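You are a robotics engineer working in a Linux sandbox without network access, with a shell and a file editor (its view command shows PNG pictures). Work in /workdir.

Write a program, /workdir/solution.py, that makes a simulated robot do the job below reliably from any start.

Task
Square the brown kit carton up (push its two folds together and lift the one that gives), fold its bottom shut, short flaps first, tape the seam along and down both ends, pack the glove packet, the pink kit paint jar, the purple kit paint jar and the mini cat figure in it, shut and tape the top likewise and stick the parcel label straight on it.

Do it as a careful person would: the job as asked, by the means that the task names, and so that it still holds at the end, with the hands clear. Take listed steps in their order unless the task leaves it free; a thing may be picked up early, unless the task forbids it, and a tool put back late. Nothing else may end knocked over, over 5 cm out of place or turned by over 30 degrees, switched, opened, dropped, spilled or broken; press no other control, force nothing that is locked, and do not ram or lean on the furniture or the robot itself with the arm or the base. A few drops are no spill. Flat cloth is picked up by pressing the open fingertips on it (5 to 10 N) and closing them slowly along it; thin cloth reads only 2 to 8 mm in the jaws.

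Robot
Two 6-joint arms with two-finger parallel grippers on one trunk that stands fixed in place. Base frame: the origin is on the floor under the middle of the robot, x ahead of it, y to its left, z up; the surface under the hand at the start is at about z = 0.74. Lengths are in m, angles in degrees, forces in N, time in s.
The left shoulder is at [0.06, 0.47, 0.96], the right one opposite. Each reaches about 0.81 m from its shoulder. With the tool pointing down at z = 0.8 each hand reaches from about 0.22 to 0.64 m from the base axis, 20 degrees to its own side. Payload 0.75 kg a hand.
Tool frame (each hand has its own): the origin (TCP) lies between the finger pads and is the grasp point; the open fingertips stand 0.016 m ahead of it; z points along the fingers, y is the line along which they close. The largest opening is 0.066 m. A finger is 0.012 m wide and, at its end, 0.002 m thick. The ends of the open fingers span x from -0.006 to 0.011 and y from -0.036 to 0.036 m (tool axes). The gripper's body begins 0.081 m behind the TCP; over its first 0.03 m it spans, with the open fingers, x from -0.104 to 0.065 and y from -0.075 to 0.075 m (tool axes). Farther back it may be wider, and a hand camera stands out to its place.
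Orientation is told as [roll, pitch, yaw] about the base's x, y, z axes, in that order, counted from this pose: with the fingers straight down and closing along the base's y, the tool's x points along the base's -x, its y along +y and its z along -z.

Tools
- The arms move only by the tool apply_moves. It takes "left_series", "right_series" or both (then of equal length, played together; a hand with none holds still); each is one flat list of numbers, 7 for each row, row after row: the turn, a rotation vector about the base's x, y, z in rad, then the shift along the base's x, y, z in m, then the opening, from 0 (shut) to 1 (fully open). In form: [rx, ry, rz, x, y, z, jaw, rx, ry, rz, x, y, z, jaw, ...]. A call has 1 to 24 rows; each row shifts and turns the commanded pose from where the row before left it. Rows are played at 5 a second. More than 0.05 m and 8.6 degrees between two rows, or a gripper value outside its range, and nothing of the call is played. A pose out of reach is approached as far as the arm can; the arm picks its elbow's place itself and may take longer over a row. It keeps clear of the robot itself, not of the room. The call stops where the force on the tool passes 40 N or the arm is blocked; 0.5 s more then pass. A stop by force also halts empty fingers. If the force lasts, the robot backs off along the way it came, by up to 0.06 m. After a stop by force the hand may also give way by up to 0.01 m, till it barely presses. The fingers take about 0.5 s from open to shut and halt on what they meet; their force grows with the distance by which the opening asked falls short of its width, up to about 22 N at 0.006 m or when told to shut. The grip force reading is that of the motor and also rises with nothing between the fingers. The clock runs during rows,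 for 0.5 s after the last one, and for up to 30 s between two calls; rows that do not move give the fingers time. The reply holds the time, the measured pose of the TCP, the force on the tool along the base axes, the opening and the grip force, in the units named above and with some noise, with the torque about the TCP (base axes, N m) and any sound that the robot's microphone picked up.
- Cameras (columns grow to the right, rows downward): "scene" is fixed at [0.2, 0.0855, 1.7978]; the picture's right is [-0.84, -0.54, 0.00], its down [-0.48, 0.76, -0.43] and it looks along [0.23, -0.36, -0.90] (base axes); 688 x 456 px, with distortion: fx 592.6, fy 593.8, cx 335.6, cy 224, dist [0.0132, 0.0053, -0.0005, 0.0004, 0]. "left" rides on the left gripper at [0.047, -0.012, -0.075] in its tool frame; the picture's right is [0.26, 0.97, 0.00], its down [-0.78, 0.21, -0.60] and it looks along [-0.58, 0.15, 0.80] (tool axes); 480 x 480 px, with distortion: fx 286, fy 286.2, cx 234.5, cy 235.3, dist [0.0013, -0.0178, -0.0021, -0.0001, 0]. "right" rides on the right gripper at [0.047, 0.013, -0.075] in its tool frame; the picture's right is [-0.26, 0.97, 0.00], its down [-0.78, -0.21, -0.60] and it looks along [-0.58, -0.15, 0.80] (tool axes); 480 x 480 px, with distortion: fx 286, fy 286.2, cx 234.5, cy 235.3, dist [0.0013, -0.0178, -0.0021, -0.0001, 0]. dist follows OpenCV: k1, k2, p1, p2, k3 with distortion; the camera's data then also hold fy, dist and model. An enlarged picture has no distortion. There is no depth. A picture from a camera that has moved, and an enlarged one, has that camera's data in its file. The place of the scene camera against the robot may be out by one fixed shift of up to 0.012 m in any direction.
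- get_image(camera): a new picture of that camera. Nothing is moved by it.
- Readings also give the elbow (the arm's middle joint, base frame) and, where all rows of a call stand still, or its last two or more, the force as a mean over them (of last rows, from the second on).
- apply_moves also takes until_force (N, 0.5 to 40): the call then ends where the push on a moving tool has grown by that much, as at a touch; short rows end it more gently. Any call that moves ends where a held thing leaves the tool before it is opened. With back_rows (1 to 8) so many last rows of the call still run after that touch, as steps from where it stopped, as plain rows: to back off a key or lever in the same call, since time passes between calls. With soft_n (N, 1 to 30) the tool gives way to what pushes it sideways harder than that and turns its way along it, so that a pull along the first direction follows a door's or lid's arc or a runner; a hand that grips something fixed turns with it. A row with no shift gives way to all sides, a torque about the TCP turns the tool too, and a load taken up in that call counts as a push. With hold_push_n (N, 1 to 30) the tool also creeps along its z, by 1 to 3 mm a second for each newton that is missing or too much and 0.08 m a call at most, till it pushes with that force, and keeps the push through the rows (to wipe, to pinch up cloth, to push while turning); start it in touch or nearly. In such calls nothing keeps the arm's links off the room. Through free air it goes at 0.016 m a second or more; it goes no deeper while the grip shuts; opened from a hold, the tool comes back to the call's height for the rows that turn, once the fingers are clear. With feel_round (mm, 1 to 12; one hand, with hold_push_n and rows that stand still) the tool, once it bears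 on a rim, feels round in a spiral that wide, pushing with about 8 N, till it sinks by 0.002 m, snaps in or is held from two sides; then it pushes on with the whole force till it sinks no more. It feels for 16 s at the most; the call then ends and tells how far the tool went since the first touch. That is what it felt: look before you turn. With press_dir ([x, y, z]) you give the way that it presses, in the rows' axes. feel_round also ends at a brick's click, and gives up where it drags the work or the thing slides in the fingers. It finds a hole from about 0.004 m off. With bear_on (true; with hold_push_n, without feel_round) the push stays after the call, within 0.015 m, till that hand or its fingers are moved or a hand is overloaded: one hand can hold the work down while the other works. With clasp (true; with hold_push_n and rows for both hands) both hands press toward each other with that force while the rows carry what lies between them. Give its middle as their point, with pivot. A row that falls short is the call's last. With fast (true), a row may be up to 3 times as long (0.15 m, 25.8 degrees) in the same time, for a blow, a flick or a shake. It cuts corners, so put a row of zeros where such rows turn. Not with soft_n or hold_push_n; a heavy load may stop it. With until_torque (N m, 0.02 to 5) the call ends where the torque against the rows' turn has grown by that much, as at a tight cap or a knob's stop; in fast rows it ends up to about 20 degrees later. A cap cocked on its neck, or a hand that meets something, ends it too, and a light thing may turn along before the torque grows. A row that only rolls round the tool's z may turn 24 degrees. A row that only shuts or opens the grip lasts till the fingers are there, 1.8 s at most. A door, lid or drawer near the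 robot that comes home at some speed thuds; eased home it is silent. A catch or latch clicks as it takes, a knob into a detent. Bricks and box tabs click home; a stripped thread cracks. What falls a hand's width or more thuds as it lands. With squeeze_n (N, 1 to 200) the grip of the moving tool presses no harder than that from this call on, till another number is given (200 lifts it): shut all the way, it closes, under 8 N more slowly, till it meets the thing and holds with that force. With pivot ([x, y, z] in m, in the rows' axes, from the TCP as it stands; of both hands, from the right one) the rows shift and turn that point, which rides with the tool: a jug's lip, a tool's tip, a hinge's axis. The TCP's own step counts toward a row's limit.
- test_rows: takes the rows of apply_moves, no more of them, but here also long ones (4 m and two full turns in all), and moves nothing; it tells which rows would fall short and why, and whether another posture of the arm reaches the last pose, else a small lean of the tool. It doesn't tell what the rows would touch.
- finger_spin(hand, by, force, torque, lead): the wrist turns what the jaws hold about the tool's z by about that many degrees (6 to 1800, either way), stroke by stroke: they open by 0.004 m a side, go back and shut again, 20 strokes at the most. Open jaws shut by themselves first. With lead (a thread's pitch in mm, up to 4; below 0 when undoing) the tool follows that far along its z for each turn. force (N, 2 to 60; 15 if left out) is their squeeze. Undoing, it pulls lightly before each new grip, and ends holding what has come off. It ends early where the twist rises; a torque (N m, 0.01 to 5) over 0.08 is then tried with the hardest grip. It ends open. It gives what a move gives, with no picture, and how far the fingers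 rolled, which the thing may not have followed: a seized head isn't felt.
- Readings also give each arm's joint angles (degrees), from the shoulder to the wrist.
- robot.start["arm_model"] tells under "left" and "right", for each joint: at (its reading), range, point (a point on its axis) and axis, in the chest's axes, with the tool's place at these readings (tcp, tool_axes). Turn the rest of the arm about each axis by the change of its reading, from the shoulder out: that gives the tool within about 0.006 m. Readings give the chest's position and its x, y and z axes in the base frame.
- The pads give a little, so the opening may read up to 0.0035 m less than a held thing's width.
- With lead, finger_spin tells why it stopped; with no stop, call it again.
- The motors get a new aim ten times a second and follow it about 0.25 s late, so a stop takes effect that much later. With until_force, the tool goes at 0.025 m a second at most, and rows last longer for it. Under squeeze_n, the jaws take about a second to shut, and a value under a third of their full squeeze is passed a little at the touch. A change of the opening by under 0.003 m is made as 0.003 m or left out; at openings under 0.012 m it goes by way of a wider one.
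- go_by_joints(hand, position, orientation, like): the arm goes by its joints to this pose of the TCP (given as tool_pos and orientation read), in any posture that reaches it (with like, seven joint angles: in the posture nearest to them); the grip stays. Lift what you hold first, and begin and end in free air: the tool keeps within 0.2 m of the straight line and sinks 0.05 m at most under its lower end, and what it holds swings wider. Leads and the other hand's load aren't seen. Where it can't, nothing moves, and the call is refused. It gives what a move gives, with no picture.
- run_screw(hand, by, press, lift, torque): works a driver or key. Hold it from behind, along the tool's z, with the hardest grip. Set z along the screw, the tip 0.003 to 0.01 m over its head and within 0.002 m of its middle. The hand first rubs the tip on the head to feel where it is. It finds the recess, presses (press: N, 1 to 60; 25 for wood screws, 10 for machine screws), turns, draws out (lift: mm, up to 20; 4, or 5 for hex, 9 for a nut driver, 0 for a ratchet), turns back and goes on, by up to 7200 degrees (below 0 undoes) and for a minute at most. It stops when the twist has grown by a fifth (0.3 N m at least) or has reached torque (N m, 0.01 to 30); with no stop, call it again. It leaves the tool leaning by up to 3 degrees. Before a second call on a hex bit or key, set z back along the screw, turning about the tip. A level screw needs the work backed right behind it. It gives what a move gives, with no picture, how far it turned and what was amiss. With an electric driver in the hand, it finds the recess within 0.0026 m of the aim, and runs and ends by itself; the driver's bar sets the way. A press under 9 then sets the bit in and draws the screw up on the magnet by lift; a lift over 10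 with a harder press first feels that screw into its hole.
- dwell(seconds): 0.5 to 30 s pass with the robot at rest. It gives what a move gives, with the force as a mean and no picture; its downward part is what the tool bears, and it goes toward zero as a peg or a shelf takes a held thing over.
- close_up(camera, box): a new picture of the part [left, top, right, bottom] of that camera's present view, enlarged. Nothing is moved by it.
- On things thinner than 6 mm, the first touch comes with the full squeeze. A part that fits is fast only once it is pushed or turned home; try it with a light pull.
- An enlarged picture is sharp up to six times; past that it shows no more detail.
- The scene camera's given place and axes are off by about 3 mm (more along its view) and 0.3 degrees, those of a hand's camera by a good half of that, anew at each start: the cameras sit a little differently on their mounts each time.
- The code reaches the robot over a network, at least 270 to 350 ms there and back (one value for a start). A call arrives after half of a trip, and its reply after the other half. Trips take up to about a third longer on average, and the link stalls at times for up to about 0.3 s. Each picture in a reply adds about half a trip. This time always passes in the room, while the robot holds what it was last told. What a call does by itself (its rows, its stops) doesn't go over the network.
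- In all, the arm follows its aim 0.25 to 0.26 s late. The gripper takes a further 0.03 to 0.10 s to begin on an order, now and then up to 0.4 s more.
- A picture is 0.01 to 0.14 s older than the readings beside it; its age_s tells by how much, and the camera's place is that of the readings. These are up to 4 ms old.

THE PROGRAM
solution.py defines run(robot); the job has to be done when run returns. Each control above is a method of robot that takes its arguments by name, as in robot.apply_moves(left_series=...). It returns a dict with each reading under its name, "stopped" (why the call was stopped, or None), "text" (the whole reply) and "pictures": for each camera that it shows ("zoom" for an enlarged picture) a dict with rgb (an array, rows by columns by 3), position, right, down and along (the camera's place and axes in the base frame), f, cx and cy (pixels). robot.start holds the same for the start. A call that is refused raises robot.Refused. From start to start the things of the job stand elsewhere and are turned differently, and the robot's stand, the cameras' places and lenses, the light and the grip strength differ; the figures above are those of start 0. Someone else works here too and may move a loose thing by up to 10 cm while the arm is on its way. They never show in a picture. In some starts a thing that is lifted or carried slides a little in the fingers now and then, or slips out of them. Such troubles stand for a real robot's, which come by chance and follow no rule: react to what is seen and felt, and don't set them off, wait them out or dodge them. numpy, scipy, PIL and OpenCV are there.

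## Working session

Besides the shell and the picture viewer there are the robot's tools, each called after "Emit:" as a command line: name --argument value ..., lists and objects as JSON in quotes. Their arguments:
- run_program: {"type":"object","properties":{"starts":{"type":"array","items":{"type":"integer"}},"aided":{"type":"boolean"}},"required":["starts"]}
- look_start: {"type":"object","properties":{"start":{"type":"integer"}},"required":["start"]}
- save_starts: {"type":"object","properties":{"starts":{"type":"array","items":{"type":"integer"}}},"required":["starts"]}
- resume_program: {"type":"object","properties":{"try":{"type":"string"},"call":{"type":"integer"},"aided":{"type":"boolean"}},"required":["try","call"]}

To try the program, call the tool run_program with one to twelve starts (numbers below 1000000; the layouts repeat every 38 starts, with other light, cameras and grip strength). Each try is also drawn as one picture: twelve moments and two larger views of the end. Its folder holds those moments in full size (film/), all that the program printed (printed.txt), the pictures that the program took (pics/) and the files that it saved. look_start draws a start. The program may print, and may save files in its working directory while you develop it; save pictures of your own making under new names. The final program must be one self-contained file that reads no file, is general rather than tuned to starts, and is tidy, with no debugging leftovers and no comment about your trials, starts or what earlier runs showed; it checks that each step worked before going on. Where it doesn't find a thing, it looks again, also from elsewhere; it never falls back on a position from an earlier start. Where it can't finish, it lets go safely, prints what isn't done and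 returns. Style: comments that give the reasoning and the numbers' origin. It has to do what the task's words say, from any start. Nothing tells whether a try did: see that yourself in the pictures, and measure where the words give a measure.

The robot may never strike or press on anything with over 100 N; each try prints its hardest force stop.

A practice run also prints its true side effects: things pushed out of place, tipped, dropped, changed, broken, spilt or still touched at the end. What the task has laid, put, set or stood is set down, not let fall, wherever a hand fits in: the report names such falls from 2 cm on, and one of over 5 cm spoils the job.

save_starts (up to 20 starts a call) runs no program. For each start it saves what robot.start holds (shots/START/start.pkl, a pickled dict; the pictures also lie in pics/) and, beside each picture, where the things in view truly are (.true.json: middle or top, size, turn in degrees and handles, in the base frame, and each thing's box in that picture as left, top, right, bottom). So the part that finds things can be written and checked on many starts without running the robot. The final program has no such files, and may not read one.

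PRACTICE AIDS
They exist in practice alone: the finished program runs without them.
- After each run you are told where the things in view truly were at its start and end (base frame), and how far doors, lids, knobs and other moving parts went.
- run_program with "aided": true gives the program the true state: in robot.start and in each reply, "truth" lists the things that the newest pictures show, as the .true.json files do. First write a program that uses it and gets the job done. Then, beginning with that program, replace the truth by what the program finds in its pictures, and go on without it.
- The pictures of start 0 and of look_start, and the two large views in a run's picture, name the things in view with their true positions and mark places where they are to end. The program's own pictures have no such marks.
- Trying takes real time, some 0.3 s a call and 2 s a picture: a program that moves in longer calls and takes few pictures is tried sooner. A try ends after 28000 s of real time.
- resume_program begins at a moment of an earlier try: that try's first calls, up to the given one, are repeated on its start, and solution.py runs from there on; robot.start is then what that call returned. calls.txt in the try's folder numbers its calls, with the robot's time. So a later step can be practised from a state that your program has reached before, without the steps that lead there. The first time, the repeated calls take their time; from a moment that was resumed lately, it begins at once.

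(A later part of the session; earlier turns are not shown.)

```bash
cd /workdir; cat src/e_eyes.py src/g_fold.py
```

```text
# ---------------------------------------------------------------- finding things

PACKET, PINK, PURPLE, CAT = 'glove packet', 'pink jar', 'purple jar', 'cat figure'
FEEDER, GUN, LEAFLET = 'label feeder', 'tape gun', 'leaflet'
SIZES = {PACKET: (0.09, 0.048, 0.026), PINK: (0.048, 0.048, 0.05), PURPLE: (0.048, 0.048, 0.05), CAT: (0.048, 0.031, 0.077),
         FEEDER: (0.12, 0.145, 0.077), GUN: (0.31, 0.13, 0.06), LEAFLET: (0.1, 0.43, 0.29)}
# Where these boxes lie in their things' frames, if not at the origin. The leaflet leans back.
MIDDLES = {FEEDER: pose((0, 0.014, -0.0375)), GUN: pose((-0.035, -0.009, 0)), LEAFLET: pose((0.087, 0, 0.125), rot(Y, 15))}
JAR = [(1, ring(0, 0.0158, 0.025)), (-0.8, ring(0.0162, 0.022, 0.025))]
# For each thing: the height of its frame, the turns to try, and its pattern, measured in close-ups.
# The feeder's frame is that of the label, which juts out toward -y. The gun's is its roll's,
# and the leaflet's is in the middle of its foot.
LOOKS = {
    PINK: (0.025, [0], [('pink', *patch) for patch in JAR]),
    PURPLE: (0.025, [0], [('purple', *patch) for patch in JAR]),
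    PACKET: (0.013, range(0, 360, 10), [('blue', 0.8, border(-0.045, 0.045, 0, 0.024, 0.013, -0.004, 0.002)),
                                        ('blue', -0.6, border(-0.045, 0.045, -0.024, 0, 0.013, -0.004, 0.002)),
                                        ('light', 0.5, border(-0.045, 0.045, -0.024, 0, 0.013, -0.004, 0.002)),
                                        ('light', -0.5, border(-0.045, 0.045, -0.024, 0, 0.013, 0.004, 0.002))]),
    FEEDER: (0.075, range(0, 360, 6), [('light', 1, border(-0.038, 0.038, -0.057, 0.057, 0, -0.005, 0.0025)),
                                       ('light', -0.7, border(-0.038, 0.038, -0.057, 0.057, 0, 0.005, 0.0025)),
                                       ('light', -0.3, rectangle(-0.055, 0.055, 0.06, 0.08, 0, 0.005))]),
    GUN: (0.029, range(0, 360, 5), [('red', 0.4, ring(0.026, 0.037, 0.025, 0.003)), ('orange', 0.3, ring(0.039, 0.05, 0.025, 0.003)),
                                    ('red', 0.4, rectangle(-0.185, -0.07, -0.034, -0.015, 0)),
                                    ('red', -0.2, rectangle(-0.185, -0.07, -0.054, -0.036, 0)),
                                    ('red', -0.2, rectangle(-0.185, -0.07, -0.013, 0.005, 0))]),
    LEAFLET: (0, range(-20, 21, 2), [('white', 1, rectangle(0.002, 0.014, -0.21, 0.21, 0.003, 0.006)),
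                                     ('white', -1, rectangle(-0.014, -0.002, -0.21, 0.21, 0, 0.006))])}
# The cat is as grey as the table and shows only by its shape, here in mm: head, body, muzzle,
# ears, arms and legs.
CAT_PARTS = np.array([[(0, 1.5, 19), (17.5, 14.7, 12.5)], [(0, 2.5, -9), (13.5, 12.5, 18.5)], [(0, -11, 14), (6, 5, 5)]]
                     + [[(sign * x, 1.5, z), half] for sign in (-1, 1) for x, z, half in (
                         (12.5, 34, (6, 3, 9)), (18.5, -10.5, (6, 5, 10)), (8, -27, (5, 9, 11.5)))]) / 1000
# The scores from which a match is believed, about midway between true and false ones.
SURE = {PINK: 0.5, PURPLE: 0.5, PACKET: 0.33, FEEDER: 0.4, GUN: 0.33, CAT: 0.28, LEAFLET: 0.2}
# Each hand looks from these places (x, y, height) at these spots on the table, with its wrist
# rolled by so much. They differ in all the joints, so that each joint's error shows.
SURVEY = {'left': [((0.27, 0.27, 1.10), (0.42, 0.28), 0), ((0.36, 0.27, 1.09), (0.54, 0.14), 60),
                   ((0.45, 0.17, 1.04), (0.47, -0.12), 60), ((0.42, 0.07, 1.08), (0.52, -0.12), 120),
                   ((0.30, 0.03, 1.02), (0.42, -0.22), -120), ((0.26, 0.12, 1.08), (0.42, -0.04), 0)],
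          'right': [((0.30, -0.52, 1.09), (0.47, -0.60), 0), ((0.44, -0.46, 1.06), (0.46, -0.62), 120),
                    ((0.47, -0.42, 1.05), (0.45, -0.20), 60), ((0.42, -0.14, 1.07), (0.52, 0.0), -120),
                    ((0.29, -0.12, 1.05), (0.45, -0.25), 120), ((0.27, -0.33, 1.10), (0.44, -0.22), 0)]}


def box_points(size):
    x, y, z = np.asarray(size) / 2
    return solid((-z, -x, x, -y, y), (z, -x, x, -y, y), 0.012)


def standing(x, y, z, yaw):
    return pose((x, y, z), rot(Z, yaw))


class Eyes(Body):
    def __init__(self, robot):
        super().__init__(robot)
        self.box = None
        self.places = {}  # the frames of the loose things on the table
        self.confirmed = self.front = self.left_edge = None
        self.overhead = View(robot.start['pictures']['scene'])
        self.overhead_fix = np.eye(4)
        self.mounts = {side: inv(arm.read_pose) @ camera_pose(robot.start['pictures'][side])
                       for side, arm in self.arms.items()}
        self.mount_fix = dict.fromkeys(HANDS, np.eye(4))

    def around(self, without=()):
        boxes = [(frame @ MIDDLES.get(name, np.eye(4)), SIZES[name]) for name, frame in self.places.items() if name not in without]
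        return boxes + (self.box.parts(without) if self.box else [])

    def aim_camera(self, side, eye, target, roll):
        """The tool's pose for a look at the target, which is kept above the fingers in the picture."""
        along = unit(np.subtract(target, eye))
        outward = unit((np.asarray(eye) - SHOULDER[side]) * vec(1, 1, 0))
        right = unit(np.cross(rot(along, roll) @ (outward + Z), along))
        axes = rot(right, -16) @ np.column_stack([right, np.cross(along, right), along])
        return pose(eye, axes) @ inv(self.mounts[side])

    def view(self, picture, side=None):
        """A picture with its camera's corrected pose, and with the robot masked out."""
        view = View(picture)
        if side:
            q = ik(side, view.given @ inv(self.mounts[side]))
            view.side, view.q = side, self.arms[side].q if q is None else q
        self.place_camera(view)
        for arm in self.arms.values():
            if arm.side == side:
                for finger in finger_points(arm.width):
                    view.hide(at(arm.true_pose(view.q), finger), 8)
            else:
                view.hide_balls(at(arm.tcp, hand_points(arm.side, arm.width)[::3]), 0.016)
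                view.hide_balls(np.vstack([link_points(arm.side, arm.q + arm.zero), SHOULDER[arm.side] - 0.06 * Z]), 0.055)
        view.balance()
        return view

    def place_camera(self, view):
        side = view.side
        view.T = (self.arms[side].true_pose(view.q) @ self.mounts[side] @ self.mount_fix[side] if side
                  else self.overhead_fix @ view.given)

    def look(self, camera):
        return self.view(self.call('get_image', camera=camera)['pictures'][camera], camera if camera in HANDS else None)

    def look_down(self, middle, radius):
        """An enlarged part of the scene camera's picture."""
        half = self.overhead.K[0, 0] * radius / norm(middle - self.overhead.T[:3, 3]) * vec(1.3, 1)
        corners = np.clip(self.overhead.pixels(middle) + [-half, half], 0, np.subtract(self.overhead.free.shape[::-1], 1))
        return self.view(self.call('close_up', camera='scene', box=corners.astype(int).ravel().tolist())['pictures']['zoom'])

    def go_home(self, *sides):
        for side in sides:
            self.travel(side, HOME[side], self.around())

    def look_round(self, side, stations):
        """Views from those of these stations that the hand has room for."""
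        views = []
        for eye, target, roll in stations:
            T = self.aim_camera(side, eye, (*target, TABLE), roll)
            if self.rate(side, [[T]], self.around(), OPENING)[0] > 0.012:
                self.travel(side, T, self.around(), OPENING)
                views.append(self.look(side))
        self.go_home(side)
        return views

    def look_everywhere(self):
        views = [self.look('scene'), self.look_down(vec(0.45, -0.23, TABLE), 0.25), self.look_down(vec(0.45, 0.17, 0.77), 0.22)]
        return views + [view for side in HANDS for view in self.look_round(side, SURVEY[side])]

    def find_edges(self, views):
        """The table's front and left edges: where the plan of it gets darker along its whole length."""
        light, points = plan(views, 'light', TABLE), grid(TABLE)
        xs, ys = points[:, 0, 0], points[0, :, 1]
        rise = np.median((np.roll(light, -1, 0) - np.roll(light, 1, 0))[:, (ys > -0.7) & (ys < 0.3)], 1)
        fall = np.median((np.roll(light, 1, 1) - np.roll(light, -1, 1))[(xs > 0.35) & (xs < 0.7)], 0)
        self.front = xs[np.argmax(rise * (xs > 0.16) * (xs < 0.33))]
        self.left_edge = ys[np.argmax(fall * (ys > 0.3) * (ys < 0.56))]

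    def match(self, name, views, near=vec(0.45, 0, 0), radius=1.0, decoys=()):
        """The score and the frame of a thing's best match within that distance from a point."""
        points = grid(TABLE + 0.03)
        away = lambda point: np.linalg.norm((points - point)[..., :2], axis=-1)
        x, y = points[..., 0], points[..., 1]
        allowed = (away(near) < radius) & (x > self.front + 0.02) & (y < self.left_edge - 0.015)
        allowed &= x > 0.58 if name == LEAFLET else x < 0.7
        for decoy in decoys:
            allowed &= away(decoy) > 0.03
        if name != CAT:
            height, yaws, pattern = LOOKS[name]
            score = lambda T: likeness(views, pattern, T)[0]
            frame = refine(score, search(views, pattern, TABLE + height, yaws, allowed), 3 * (len(yaws) > 1))
            return score(frame), frame
        # Drawing the cat is slow, so it is only tried where something grey stands up from the table.
        for T, size in self.around([CAT]):
            allowed &= (np.abs(at(inv(T), points)) - np.divide(size, 2))[..., :2].max(-1) > 0.008
        relief = (np.prod([plan(views, 'relief', TABLE + z) for z in (0.03, 0.045, 0.06)], 0) ** (1 / 3) + 1e-6) * allowed
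        peaks = np.argwhere((relief == ndimage.maximum_filter(relief, 9)) & allowed)
        spots = [(points[i, j], relief[i, j] / relief.max()) for i, j in peaks] if radius > 0.03 else [(near, 1)]
        matches = [(0, pose(near))]
        for spot, share in sorted(spots, key=lambda spot: -spot[1])[:4]:
            score, frame = match_figure(views, CAT_PARTS, vec(*spot[:2], TABLE + SIZES[CAT][2] / 2), range(0, 360, 15), 0.02)
            matches.append((score * (1 + share) / 2, frame))
        return max(matches, key=lambda match: match[0])

    def survey(self):
        """Finds everything, and with it the errors of the arms and cameras."""
        for side in HANDS + HANDS:  # one hand may be in the other's way at first
            if norm(self.arms[side].goal[:3, 3] - HOME[side][:3, 3]) > 0.001:
                self.jump(side, ik(side, HOME[side]))
        for _ in range(3):
            views = self.look_everywhere()
            # Only the scene camera is well placed as yet, so its wide picture counts four times.
            flat = search(views[:1] * 3 + views, FLAT, TABLE, range(-150, -29, 5), grid(0)[..., 0] < 0.66)
            if self.calibrate(views[1:], flat):
                break
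        else:
            raise Trouble('the flat carton is not to be seen')
        self.place_camera(views[0])
        self.find_edges(views)
        for name in (LEAFLET, FEEDER, GUN, PINK, PURPLE, PACKET, CAT):
            score, self.places[name] = self.match(name, views)
            if score < SURE[name]:
                self.find_again(name)

    def look_closer(self, name, near):
        side = min(HANDS, key=lambda side: norm(near - SHOULDER[side]))
        back = unit((SHOULDER[side] - near) * vec(1, 1, 0))
        far = max(0.07, norm(near - SHOULDER[side]) - 0.58)
        eyes = [(near + out * rot(Z, aside) @ back, aside) for out in (far, far + 0.09) for aside in (-45, 45)]
        views = [self.look_down(near, 0.15)] + self.look_round(side, [((*eye[:2], 1.05), near[:2], roll) for eye, roll in eyes])
        return self.match(name, views, near, 0.14)

    def find_again(self, name):
        """Looks for a thing from several sides near its last place, and then all over the table."""
        self.go_home(*HANDS)
        matches, views = [self.look_closer(name, self.places[name][:3, 3])], []
        while matches[-1][0] < SURE[name] and len(matches) < 4:
            views = views or self.look_everywhere()
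            guess = self.match(name, views, decoys=[frame[:3, 3] for _, frame in matches])[1]
            matches.append(self.look_closer(name, guess[:3, 3]))
        score, self.places[name] = max(matches, key=lambda match: match[0])
        if score < 0.6 * SURE[name]:
            raise Trouble(f'the {name} is not to be seen')

    def check_place(self, side, name):
        """Looks at a thing from just over it. Gives the move from its supposed place to its true
        one, or None if the hand had to go and look for it."""
        old = self.places[name]
        score, frame = self.match(name, [self.look(side)], old[:3, 3], 0.02)
        if score >= SURE[name]:
            self.places[name] = slid(old, (*(frame - old)[:2, 3], wrap(heading(frame[:3, 0]) - heading(old[:3, 0]), 180)))
        elif old is not self.confirmed:
            self.find_again(name)
            if norm((self.places[name] - old)[:2, 3]) < 0.01:  # it is there, but shows badly from above
                self.confirmed = self.places[name]
            return None
        return self.places[name] @ inv(old)

    def calibrate(self, views, first):
        """Fits the errors of the arms and cameras, so that all views agree on the flat carton's
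        edges. The spreads are those that the robot's description gives, in degrees and mm."""
        arm_spread = [0.7, 0.4, 0.4, 2.5, 1.5, 2.5] + [3] * 3 + [0.15] * 3 + [1.5] * 3 + [0.2] * 3
        spread = vec(30, 30, 10, *[8] * 3, *[0.3] * 3, *arm_spread * 2)
        edges, self.box = flat_edges(), Tube(first)

        def adopt(p):
            self.box.frame = slid(first, p[:3] * (0.001, 0.001, 1))
            self.overhead_fix = nudge(p[3:9], self.overhead.given[:3, 3])
            for (side, arm), (zero, base, mount) in zip(self.arms.items(), p[9:].reshape(2, 3, 6)):
                arm.zero, arm.base, self.mount_fix[side] = zero, nudge(base, SHOULDER[side]), nudge(mount)
            for view in views:
                self.place_camera(view)

        def misses(p):
            adopt(p)
            points = at(self.box.frame, edges[:, 0])
            return [((view.pixels(points[found]) - pixels[found]) * normals[found]).sum(1)
                    for view, (found, pixels, normals) in zip(views, steps)]

        def costs(p):
            # Edges that were mistaken for others weigh little; neighbours share their errors.
            miss, scale = np.concatenate(misses(p)), reach / 5
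            return np.r_[np.sign(miss) * scale * np.sqrt(np.log1p((miss / scale) ** 2)) / 2, p / spread]

        p = np.zeros(len(spread))
        images = [tint(view, 'brown') * np.exp(np.minimum(view.colours[..., 0], 0)) for view in views]
        for reach in (40, 25, 12, 5, 3):
            adopt(p)
            steps = [find_steps(view, image, at(self.box.frame, edges), reach, 0.15) for view, image in zip(views, images)]
            p = least_squares(costs, p, x_scale=spread, max_nfev=6).x
        good = [(view.side, (np.abs(miss) < 1).sum()) for view, miss in zip(views, misses(p))]
        return all(sum(count for other, count in good if other == side) > 100 for side in HANDS)


# ---------------------------------------------------------------- folding
# A crease springs back by up to 58 degrees. A short flap therefore stays shut only if it has
# been pressed far into the carton; the long ones can't be, and are held until they are taped.

LONG = {'left': 'left', 'right': 'right'}  # which hand takes which flap
SHORT = {'left': 'near', 'right': 'far'}


class Folder(Eyes):
    def pinch(self, side, name, later=(), beside=None):
        """Takes a flap from above, in a way that allows the carton these later poses."""
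        hinge = self.box.hinge(name, self.box.flaps[name])

        def path(lean, tilt, sign):
            T = hinge @ fingers((0, BOARD / 2, 0.044), -Z + tan(lean) * X - tan(tilt) * Y, sign * Y)
            return [shifted(T, 0.05 * hinge[:3, 2]), T] + [K @ inv(self.box.frame) @ T for K in later]

        options = product((0, 12, -12, 24, -24, 34, -34, 44, -44), (0, 12), (1, -1))
        above, T = path(*self.best(side, path, options, self.around([name]), 0.04, beside))[:2]
        self.travel(side, above, self.around(), 0.04)
        self.settle(side)
        self.move({side: T}, speed=0.08)
        self.grip(side, 0, rest=2, squeeze_n=200)

    def let_go(self, *sides):
        self.play({}, jaws=dict.fromkeys(sides, 0.04), rest=1)
        self.move({side: shifted(self.arms[side].goal, 0.06 * Z) for side in sides})

    def drag(self, sides, stations):
        """Slides the carton through these poses by the flaps that are pinched."""
        frames = [self.box.frame] + list(stations)
        frames = [between(A, B, k / 4) for A, B in zip(frames, frames[1:]) for k in range(1, 5)]
        holds = {side: inv(self.box.frame) @ self.arms[side].goal for side in sides}
        self.move({side: [K @ hold for K in frames] for side, hold in holds.items()}, speed=0.07, turn=25)
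        self.box.frame = frames[-1]

    def slide(self, spots, goal):
        """Slides the carton to the goal under fingertips that press on these spots of its top.
        Only their ends grip well, so they lean by 18 degrees at the most."""
        frames = [between(self.box.frame, goal, k / 4) for k in range(5)]
        middle, paths = np.mean(list(spots.values()), 0), {}
        for side, spot in spots.items():
            outward = unit((spot - at(inv(frames[2]), SHOULDER[side])) * vec(1, 1, 0))
            holds = [fingers(spot, outward * sin(lean) - Z * cos(lean), rot(Z, turn) @ X)
                     for lean in (0, 10, 18) for turn in range(0, 360, 30)]
            # The hand is widest toward its -x, which is kept away from the other hand.
            holds = [(hold,) for hold in holds if hold[:3, 0] @ (middle - spot) >= 0]
            hold, = self.best(side, lambda hold: [shifted(K @ hold, 0.03 * Z) for K in frames[::2]], holds, self.around())
            paths[side] = [K @ hold for K in frames]
        for side, path in paths.items():
            self.travel(side, shifted(path[0], 0.03 * Z), self.around(), 0)
        self.move({side: shifted(path[0], 0.008 * Z) for side, path in paths.items()})
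        self.settle(*spots)
        # About 6 N each: the left arm is stretched farther, and so is softer.
        paths = {side: [shifted(T, -Z * (0.008 if side == 'left' else 0.005)) for T in path] for side, path in paths.items()}
        self.move(paths, speed=0.05, turn=20)
        self.move({side: shifted(path[-1], -self.arms[side].lag * vec(1, 1, 0)) for side, path in paths.items()}, speed=0.05)
        self.move({side: shifted(path[-1], 0.04 * Z) for side, path in paths.items()}, speed=0.08)
        self.box.frame = goal

    def shift_box(self, stations):
        """With a short flap in either hand the carton follows exactly, also when it is full."""
        for side, name in SHORT.items():
            self.pinch(side, name, stations)
        self.drag(HANDS, stations)
        self.let_go(*HANDS)
        self.find_box()

    def bend(self, flaps, angles, radius, leans, along=0 * X, inside=False):
        """Turns flaps through these angles with shut fingers and holds them till the creases set.

        A fingertip doesn't slide on the board, so it follows the arc of one point of the flap.
        leans gives how far the finger leans outward at the first and at the last angle."""
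        axes, paths, starts = self.box.frame[:3, :3], {}, {}
        for side, name in flaps.items():
            out = SIDES[name][0]

            def poses(more, aside, turn, some=angles[::3] + angles[-1:]):
                path = []
                for angle in some:
                    share = np.clip((angle - angles[0]) / (angles[-1] - angles[0]) * 1.4 - 0.4, 0, 1)
                    lean = leans[0] + more + share * (leans[1] - leans[0] - more)
                    tip = self.box.on_flap(name, angle, radius, np.cross(out, Z) @ along, -BOARD * inside)
                    down = Z + out * tan(lean) + np.cross(out, Z) * tan(aside)
                    path.append(fingers(tip, -axes @ down, axes @ rot(Z, turn) @ X))
                return path

            def clear(*way):
                # Where the flap hangs outward, the finger comes from beside its free edge.
                hang = 0 if inside else (FLAP - radius) * sin(max(-angles[0], 0)) * 1.6
                return shifted(poses(*way, angles[:1])[0], axes @ out * (-0.025 if inside else 0.03 + hang))

            options = product((0, 10), (0, 15, -15, 30, -30, 40, -40), range(0, 360, 45))
            way = self.best(side, lambda *way: [clear(*way)] + poses(*way), options,
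                            self.around(flaps.values()), beside=paths.get('left'))
            paths[side], starts[side] = poses(*way, angles), clear(*way)
        for side in flaps:
            self.travel(side, starts[side], self.around(), 0)
        self.settle(*flaps)
        self.trace(paths)
        self.call('dwell', seconds=8)
        rest = np.sign(angles[-1]) * (abs(angles[-1]) - 17) / 1.445  # measured on these creases
        back = [k for k in range(len(angles) - 1) if abs(angles[k] - angles[-1]) < 80][::-2]
        self.move({side: [path[k] for k in back] + [shifted(path[back[-1]], 0.07 * Z)]
                   for side, path in paths.items()}, speed=0.08)
        self.box.flaps.update(dict.fromkeys(flaps.values(), rest))

    def fold_short(self, flaps, along=0 * X, last=157):
        # The finger leans outward to clear the upright flap's edge, and ends upright inside.
        self.bend(flaps, (0, 15, 30, 42, 54, 64, 72, 80, 88, 100, 115, 130, 142, last), 0.046, (15, -8), along)

    def pin(self, spots, leans, turns, without, beside=None):
        """Presses the carton on the table with the left fingertip at one of these spots."""
        def place(spot, lean, aside, turn, rise):
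            return self.box.frame @ fingers(spot + rise * Z, -(Z - Y * tan(lean) + X * tan(aside)), rot(Z, turn) @ X)

        options = product(spots, leans, (0, 20, 35), turns)
        way = self.best('left', lambda *way: [place(*way, 0.03), place(*way, 0.012)], options, self.around(without), 0, beside)
        self.travel('left', place(*way, 0.03), self.around(), 0)
        self.settle('left')
        self.move({'left': place(*way, -0.018)}, speed=0.05)

    def fold_long(self):
        """Both hands push against each other, so the carton stays where it is."""
        first = min(self.box.flaps['left'], self.box.flaps['right'], 0)
        self.bend(LONG, tuple(np.linspace(first, 90, int((90 - first) / 14) + 2)), 0.055, (25 - first / 3, 30), 0.03 * X)

    def splay(self):
        """The hand is wider than the carton, so the long flaps have to hang outward."""
        self.bend(LONG, (0, -20, -40, -60, -80, -98), 0.06, (15, 20), inside=True)
```

```bash
cd /workdir; cat src/h_pack.py src/i_tape.py
```

```text
# ---------------------------------------------------------------- packing
# The short flaps sweep through both ends of the carton when they are pressed in. Only the flat
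# packet may lie there; the jars and the cat stand in a row across the middle. The packet goes
# in tilted by 15 degrees, which keeps the hand's rail off the short flap above it.

FLOOR = -HEIGHT - 0.0005  # in the middle; the short flaps raise it by a board at the ends
PLACES = {
    PACKET: [pose((0.046 * end, y, FLOOR + BOARD + 0.0195), rot(Y, -15 * end) @ rot(Z, 90))
             for end in (-1, 1) for y in (0.012, -0.012)],
    PINK: [pose((0, 0.047, FLOOR + 0.025), rot(Z, yaw)) for yaw in (90, 70, 110)],
    PURPLE: [pose((0, -0.047, FLOOR + 0.025), rot(Z, yaw)) for yaw in (90, 70, 110)],
    CAT: [pose((0, 0, FLOOR + 0.0385))]}
# How far over its middle each is held, and the squeeze in N; the packet is of thin card.
HOLDS = {PACKET: (0.013, 7), PINK: (0.019, 14), PURPLE: (0.019, 14), CAT: (0.0275, 10)}
PARKED = 0.17  # the work on the carton stays to the right of this y


class Packer(Folder):
    def plan_carry(self, side, name, goals, exact):
        """The tool's poses at both ends and the goal, for the best way to bring a thing to one of
        these goals; None if there is none. Only the packet has to be gripped in one direction."""
        frame, size, boxes = self.places[name], SIZES[name], self.around([name])
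        yaws = (0, 180) if name == PACKET or name == CAT and exact else range(0, 360, 20)
        picks = [frame @ pose(R=rot(Z, yaw)) for yaw in yaws]
        puts = [goal @ pose(R=rot(Z, yaw)) for goal in goals for yaw in ((0, 180) if exact else range(0, 360, 30))]
        plans = []
        for lean in (0, 8, -8, 16, -16, 24, -24) + (34, -34, 44, -44) * (not exact):
            hold = tool((HOLDS[name][0] + 1e-4 * abs(lean)) * Z, rot(Y, lean) @ -Z, Y)
            rate = lambda frames, rise, width: self.rate(side, [[shifted(K @ hold, rise * Z), K @ hold] for K in frames], boxes, width)
            room, pick = rate(picks, 0.07, OPENING if len(yaws) > 2 else min(size[1] + 0.018, OPENING))
            if room > 0.003:
                room_there, put = rate(puts, 0.1, size[1] + 0.008)
                if room_there > 0.003:
                    goal = puts[put] @ inv(picks[pick]) @ frame
                    plans.append((min(room, room_there, 0.0095) - 1e-4 * abs(lean), picks[pick] @ hold, puts[put] @ hold, goal))
                    if min(room, room_there) >= 0.0095:
                        break
        return max(plans, key=lambda plan: plan[0])[1:] if plans else None

    def descend(self, side, T, speed=0.08):
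        """Goes straight to T from a settled pose, and tells whether nothing was in the way."""
        free = self.move({side: T}, speed=speed) and norm(self.arms[side].lag) < 0.009
        if free:
            self.settle(side, tries=2)
        return free

    def pick(self, side, name, T):
        """Takes a thing with the tool at T, as corrected by a last look, and tells whether it has it."""
        arm, size = self.arms[side], SIZES[name]
        self.travel(side, shifted(T, 0.07 * Z), self.around(), OPENING if size[1] > 0.04 else 0.056)
        self.settle(side)
        correction = self.check_place(side, name)
        if correction is None:
            return False
        T = correction @ T
        self.move({side: shifted(T, 0.045 * Z)})
        self.settle(side)
        if self.descend(side, T):
            self.grip(side, 0, rest=3, squeeze_n=HOLDS[name][1])
            if abs(arm.width - size[1]) < 0.011 and self.shift(side, 0.07 * Z) and arm.width > 0.02:
                arm.load = at(inv(T) @ self.places.pop(name), box_points(size))
                return True
        self.release(side, OPENING)
        return False

    def release(self, side, width):
        """The fingers open wide only when they are over the neighbours, before the hand goes up."""
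        arm = self.arms[side]
        arm.load = np.zeros((0, 3))
        self.grip(side, min(arm.width + 0.011, width), rest=2)
        self.shift(side, 0.007 * Z)
        self.grip(side, width)
        self.shift(side, 0.11 * Z if arm.goal[2, 3] < 0.83 else 0.03 * Z)

    def carry(self, side, name, plan):
        """Tries to bring a thing to its goal, and tells whether it was set down there."""
        arm, (pick, put, goal) = self.arms[side], plan
        if not self.pick(side, name, pick):
            return False
        held = self.travel(side, shifted(put, (0.115 if self.boxed(goal) else 0.06) * Z), self.around())
        if held:
            self.settle(side)
            held = self.descend(side, shifted(put, 0.01 * Z))
            held = held and self.move({side: shifted(put, -0.001 * Z)}, speed=0.03)
        held = held and arm.width > 0.02
        self.places[name] = standing(*(goal if held else arm.tcp)[:2, 3], TABLE + SIZES[name][2] / 2,
                                     heading(goal[:3, 0]) * (name in (PACKET, CAT)))
        self.release(side, min(max(arm.width, 0.03) + 0.02, OPENING))
        if not held:
            self.find_again(name)
        return held

    def boxed(self, frame):
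        return isinstance(self.box, Box) and (np.abs(at(inv(self.box.frame), frame[:3, 3]))[:2] < (LENGTH / 2, WIDTH / 2)).all()

    def free_spots(self, name, xs, ys):
        """The first few of these spots that lie on the table and leave a finger's room round the thing."""
        others, reach = self.around([name]), max(SIZES[name][:2]) / 2
        return [pose((x, y, TABLE + SIZES[name][2] / 2)) for y in ys for x in xs
                if min(x - self.front, self.left_edge - y) > reach + 0.014
                and gap(vec(x, y, TABLE + 0.005)[None], others) > reach + 0.028][:5]

    def clear_table(self):
        """Parks the things to pack on the left. What only the right hand reaches goes by way of the middle."""
        xs = np.arange(0.28, 0.61, 0.012)
        areas = {'left': (xs, np.arange(0.45, PARKED + 0.005, -0.012)), 'right': (xs[:9:2], np.arange(0.04, -0.09, -0.02))}
        for _ in range(16):
            names = sorted((name for name in HOLDS if self.places[name][1, 3] < PARKED), key=lambda name: -self.places[name][1, 3])
            plans = ((side, name, self.plan_carry(side, name, self.free_spots(name, *areas[side]), False))
                     for side in HANDS for name in (names if side == 'left' else names[::-1]))
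            side, name, plan = next((choice for choice in plans if choice[2]), (None,) * 3)
            if not names:
                return
            if plan is None:
                break
            self.carry(side, name, plan)
            if side == 'right' or self.places[name][1, 3] < PARKED:
                self.go_home(side)
        raise Trouble('the table cannot be cleared for the carton')

    def pack(self):
        for name, places in PLACES.items():
            for _ in range(5):
                plan = self.plan_carry('left', name, [self.box.frame @ place for place in places], True)
                if plan is None:
                    raise Trouble(f'the {name} cannot be put in')
                self.carry('left', name, plan)
                if self.boxed(self.places[name]):
                    break
            else:
                raise Trouble(f'the {name} does not stay in the fingers')
            del self.places[name]


# ---------------------------------------------------------------- taping
# The gun's frame lies in the middle of its roll: x points to its head, and z is up as it lies
# on the table. Its measures are from close-ups. The fingers lean toward the handle's end, so
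# that a longer part of their pads bears on it and the gun doesn't droop.

ROLLER, ROLLER_RADIUS = vec(0.105, -0.06, 0), 0.012
GUN_HOLD = tool((-0.085, -0.0245, -0.008), X * sin(31) - Z * cos(31), Y)
RING = np.array([[cos(a), sin(a), 0] for a in range(0, 360, 12)])
GUN_POINTS = np.vstack([ring + z * Z for z in (-0.029, 0, 0.029) for ring in (0.054 * RING, ROLLER + 0.012 * RING[::3])]
                       + [np.linspace((-0.06, y, z), (-0.187, y, z), 10) for y in (-0.035, -0.012) for z in (-0.015, 0.015)]
                       + [np.linspace((0.04, -0.01, z), (0.094, -0.033, z), 5) for z in (-0.029, 0.029)])
# The faces that the tape runs over: where the roller's axle is at their upper edge or middle,
# the way along it, and the outward normal.
END, TOP = LENGTH / 2 + BOARD + ROLLER_RADIUS, BOARD + ROLLER_RADIUS
FAR_END, SEAM, NEAR_END = (-END * X, Z, -X), (TOP * Z, X, Z), (END * X, Z, X)


class Taper(Packer):
    def over_gun(self, frame, rises):
        """Joint angles over the grip on the lying gun. The wrist is nearly straight there, and would
        whirl on an upright line, so its joints are kept still and the tool tips a little instead."""
        T = frame @ GUN_HOLD
        q = self.right.joints_for(T)
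        if q is None:
            raise Trouble('the tape gun is out of reach')
        miss = lambda arm, rise: self.right.true_pose(np.r_[arm, q[3:]])[:3, 3] - T[:3, 3] - rise * Z
        return [np.r_[least_squares(miss, q[:3], args=(rise,)).x, q[3:]] for rise in rises]

    def take_gun(self):
        down = self.over_gun(self.places[GUN], np.linspace(0.08, 0, 9))
        self.travel('right', self.right.true_pose(down[0]), self.around([GUN]), 0.05)
        self.settle('right')
        self.play({'right': down})
        self.grip('right', 0.028, rest=1)
        self.grip('right', 0, rest=3, squeeze_n=200)
        self.gun_home = self.places.pop(GUN)
        self.right.load = at(inv(GUN_HOLD), GUN_POINTS)
        self.play({'right': down[::-1]})

    def return_gun(self):
        down = self.over_gun(self.gun_home, np.r_[0.08, 0.06, 0.04, 0.03, 0.02, np.linspace(0.014, -0.002, 5)])
        self.travel('right', self.right.true_pose(down[0]), self.around())
        self.settle('right')
        self.play({'right': down})
        self.grip('right', 0.05, rest=2)
        self.right.load = np.zeros((0, 3))
        self.places[GUN] = self.gun_home
        self.play({'right': down[3::-1]})

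    def hold_seam(self):
        """Presses both long flaps shut near their near end, with one finger on each."""
        box, axes = self.box, self.box.frame[:3, :3]

        def tips(angle):
            return box.on_flap('left', angle, 0.058, -0.06), box.on_flap('right', angle, 0.058, 0.06)

        def place(lean, sign, angle, rise=0.0):
            return fingers(np.mean(tips(angle), 0) + rise * Z, -axes @ (Z + X * tan(lean)), sign * axes @ Y)

        way = self.best('left', lambda *way: [place(*way, 50, 0.03), place(*way, 90)],
                        product((30, 40, 46), (1, -1)), self.around(SIDES), 0.05)
        self.travel('left', place(*way, 50, 0.03), self.around(), 0.064)
        self.settle('left')
        for angle, rise in ((53, 0), (65, 0), (78, 0), (90, 0), (90, -0.015)):
            self.move({'left': place(*way, angle, rise)}, speed=0.05, jaws={'left': norm(np.subtract(*tips(angle))) - 0.002})
        box.flaps.update(left=90, right=90)

    def gun_on(self, face, along, slope, off=0.0):
        """The tool's pose with the roller that far along a face and off it; slope is the angle by
        which the handle rises from the direction of the near end."""
        origin, way, out = face
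        handle = X * cos(slope) + Z * sin(slope)
        R = np.column_stack([-handle, np.cross(handle, Y), Y])
        return self.box.frame @ pose(origin + way * along + out * off - R @ ROLLER, R) @ GUN_HOLD

    def roll(self, face, along, slope, off):
        """Goes there, makes up for the lag along the face and gives the sounds that were heard."""
        self.heard.clear()
        T = self.gun_on(face, along, slope, off)
        self.move({'right': shifted(T, self.extra)}, speed=0.06)
        self.short = at(T @ inv(GUN_HOLD), ROLLER) - at(self.right.tcp @ inv(GUN_HOLD), ROLLER)
        out = self.box.frame[:3, :3] @ face[2]
        self.extra = self.extra + 0.6 * (self.short - out * (out @ self.short) * (off < 0.015))
        self.extra *= min(1, 0.02 / max(norm(self.extra), 1e-9))
        return list(self.heard)

    def slope_for(self, face, span, slopes):
        """The first of these slopes at which the arm takes the gun over that span with ease."""
        def ease(slope):
            ends = [self.right.joints_for(self.gun_on(face, along, slope)) for along in span]
            return min(-1 if q is None else min(slack('right', q + self.right.zero), 0.05) for q in ends)

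        slope = max(slopes, key=ease)
        if ease(slope) < 0.005:
            raise Trouble('the tape gun cannot reach the seam')
        return slope

    def bring_gun(self, face, along, slope):
        self.extra = np.zeros(3)
        self.travel('right', self.gun_on(face, along, slope, 0.025), self.around())
        self.settle('right')

    def stroke(self, face, span, slope, press):
        """Rolls along a span and yields each sound with the place where it was heard. The tape rips
        once for each 2 cm that stick, and snaps where it starts anew after a gap."""
        for along in np.linspace(*span, int(abs(span[1] - span[0]) / 0.009) + 2):
            for sound in self.roll(face, along, slope, -press):
                yield along, sound

    def tape_up(self, face, slope):
        """Tapes an end from below: two lengths on the wall, and a third rip round its edge."""
        for attempt in range(4):
            low, rips = -0.023 - 0.006 * attempt, 0
            self.roll(face, low, slope, 0.018)
            for along, sound in self.stroke(face, (low, 0.013 + 0.004 * attempt), slope, 0.036 + 0.004 * attempt):
                rips = rips + 1 if sound == 'rip' else 0
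                if rips == 3:
                    return
            self.roll(face, 0.01, slope, 0.018)
        raise Trouble('the tape does not stick to the end of the carton')

    def tape_down(self, slope):
        """Takes the strip on down the near end and tells whether it stuck for two lengths. This
        push can slide the carton, so it grows only till the tape is heard."""
        self.roll(NEAR_END, 0.04, slope, 0.022)
        sounds = self.roll(NEAR_END, -0.01, slope, 0.02)
        for press in (0, 0.009, 0.018, 0.027, 0.036):
            sounds += self.roll(NEAR_END, -0.01, slope, -press)
            if sounds:
                break
        for along in (-0.019, -0.027, -0.035, -0.043):
            if len(sounds) < 2:
                press = min(press + 0.009, 0.036)
                sounds += self.roll(NEAR_END, along, slope, -press)
        # A roller that has slipped on to the top rips too, but it can't sink.
        return sounds == ['rip', 'rip'] and self.short[2] > -0.009

    def tape_seam(self, span, slope, press):
        """Goes back and presses harder from where the tape snapped or stayed silent."""
        for attempt in range(4):
            good = span[0]
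            self.roll(SEAM, span[0], slope, 0.022)
            for along, sound in self.stroke(SEAM, span, slope, press + 0.005 * attempt):
                if along > good + 0.05 or sound == 'snap' and (along > span[0] or not attempt):
                    break
                good = along
            else:
                along = span[1]
            self.roll(SEAM, along, slope, 0.022)
            if along == span[1] and good > along - 0.04:
                return
            span = max(good - 0.03, -0.082), span[1]
        raise Trouble('the tape does not stick to the seam')

    def tape(self):
        """Tapes up the far end, along the seam and down the near end. The wrist can't turn the gun
        all that way, so there are two strips, which overlap by 3 cm. The gun yields in the jaws
        by up to 6 degrees, which is 2 cm at the roller, so the tape's way is checked by ear."""
        first = self.slope_for(FAR_END, (-0.03, 0.05), (140, 132, 124, 116))
        last = self.slope_for(NEAR_END, (-0.03, 0.03), (22, 29, 36))
        self.bring_gun(FAR_END, -0.023, first)
        self.tape_up(FAR_END, first)
        self.roll(FAR_END, 0.015, first, 0.0)
        self.roll(FAR_END, 0.05, first - 8, -0.01)
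        slope = self.slope_for(SEAM, (-0.09, 0), (100, 108))
        self.tape_seam((-0.08, 0.005), slope, 0.015)
        # The blade cuts once the roller is 9 cm from the last place where the tape sticks.
        self.roll(SEAM, -0.05, slope + 5, 0.11)
        # The tape now holds the flaps, so the left hand can leave the seam to the gun.
        self.shift('left', 0.05 * Z)
        self.travel('left', HOME['left'], self.around())
        slope = self.slope_for(SEAM, (-0.02, 0.13), (45, 38, 52))
        self.bring_gun(SEAM, -0.015, slope)
        self.pin([vec(x, -0.058, BOARD) for x in (0.03, 0.06)], (20, 35, 45), range(0, 360, 45), SIDES,
                 [self.gun_on(SEAM, x, slope) for x in (-0.02, 0.05, 0.12)] + [self.gun_on(NEAR_END, -0.02, last)])
        self.tape_seam((-0.015, 0.118), slope, 0.031)
        if not self.tape_down(last):
            self.roll(NEAR_END, 0.01, last, 0.022)
            self.tape_up(NEAR_END, last)
        self.roll(NEAR_END, 0.0, last, 0.02)
        self.roll(NEAR_END, 0.12, last + 10, 0.025)
        self.shift('left', 0.06 * Z)
```

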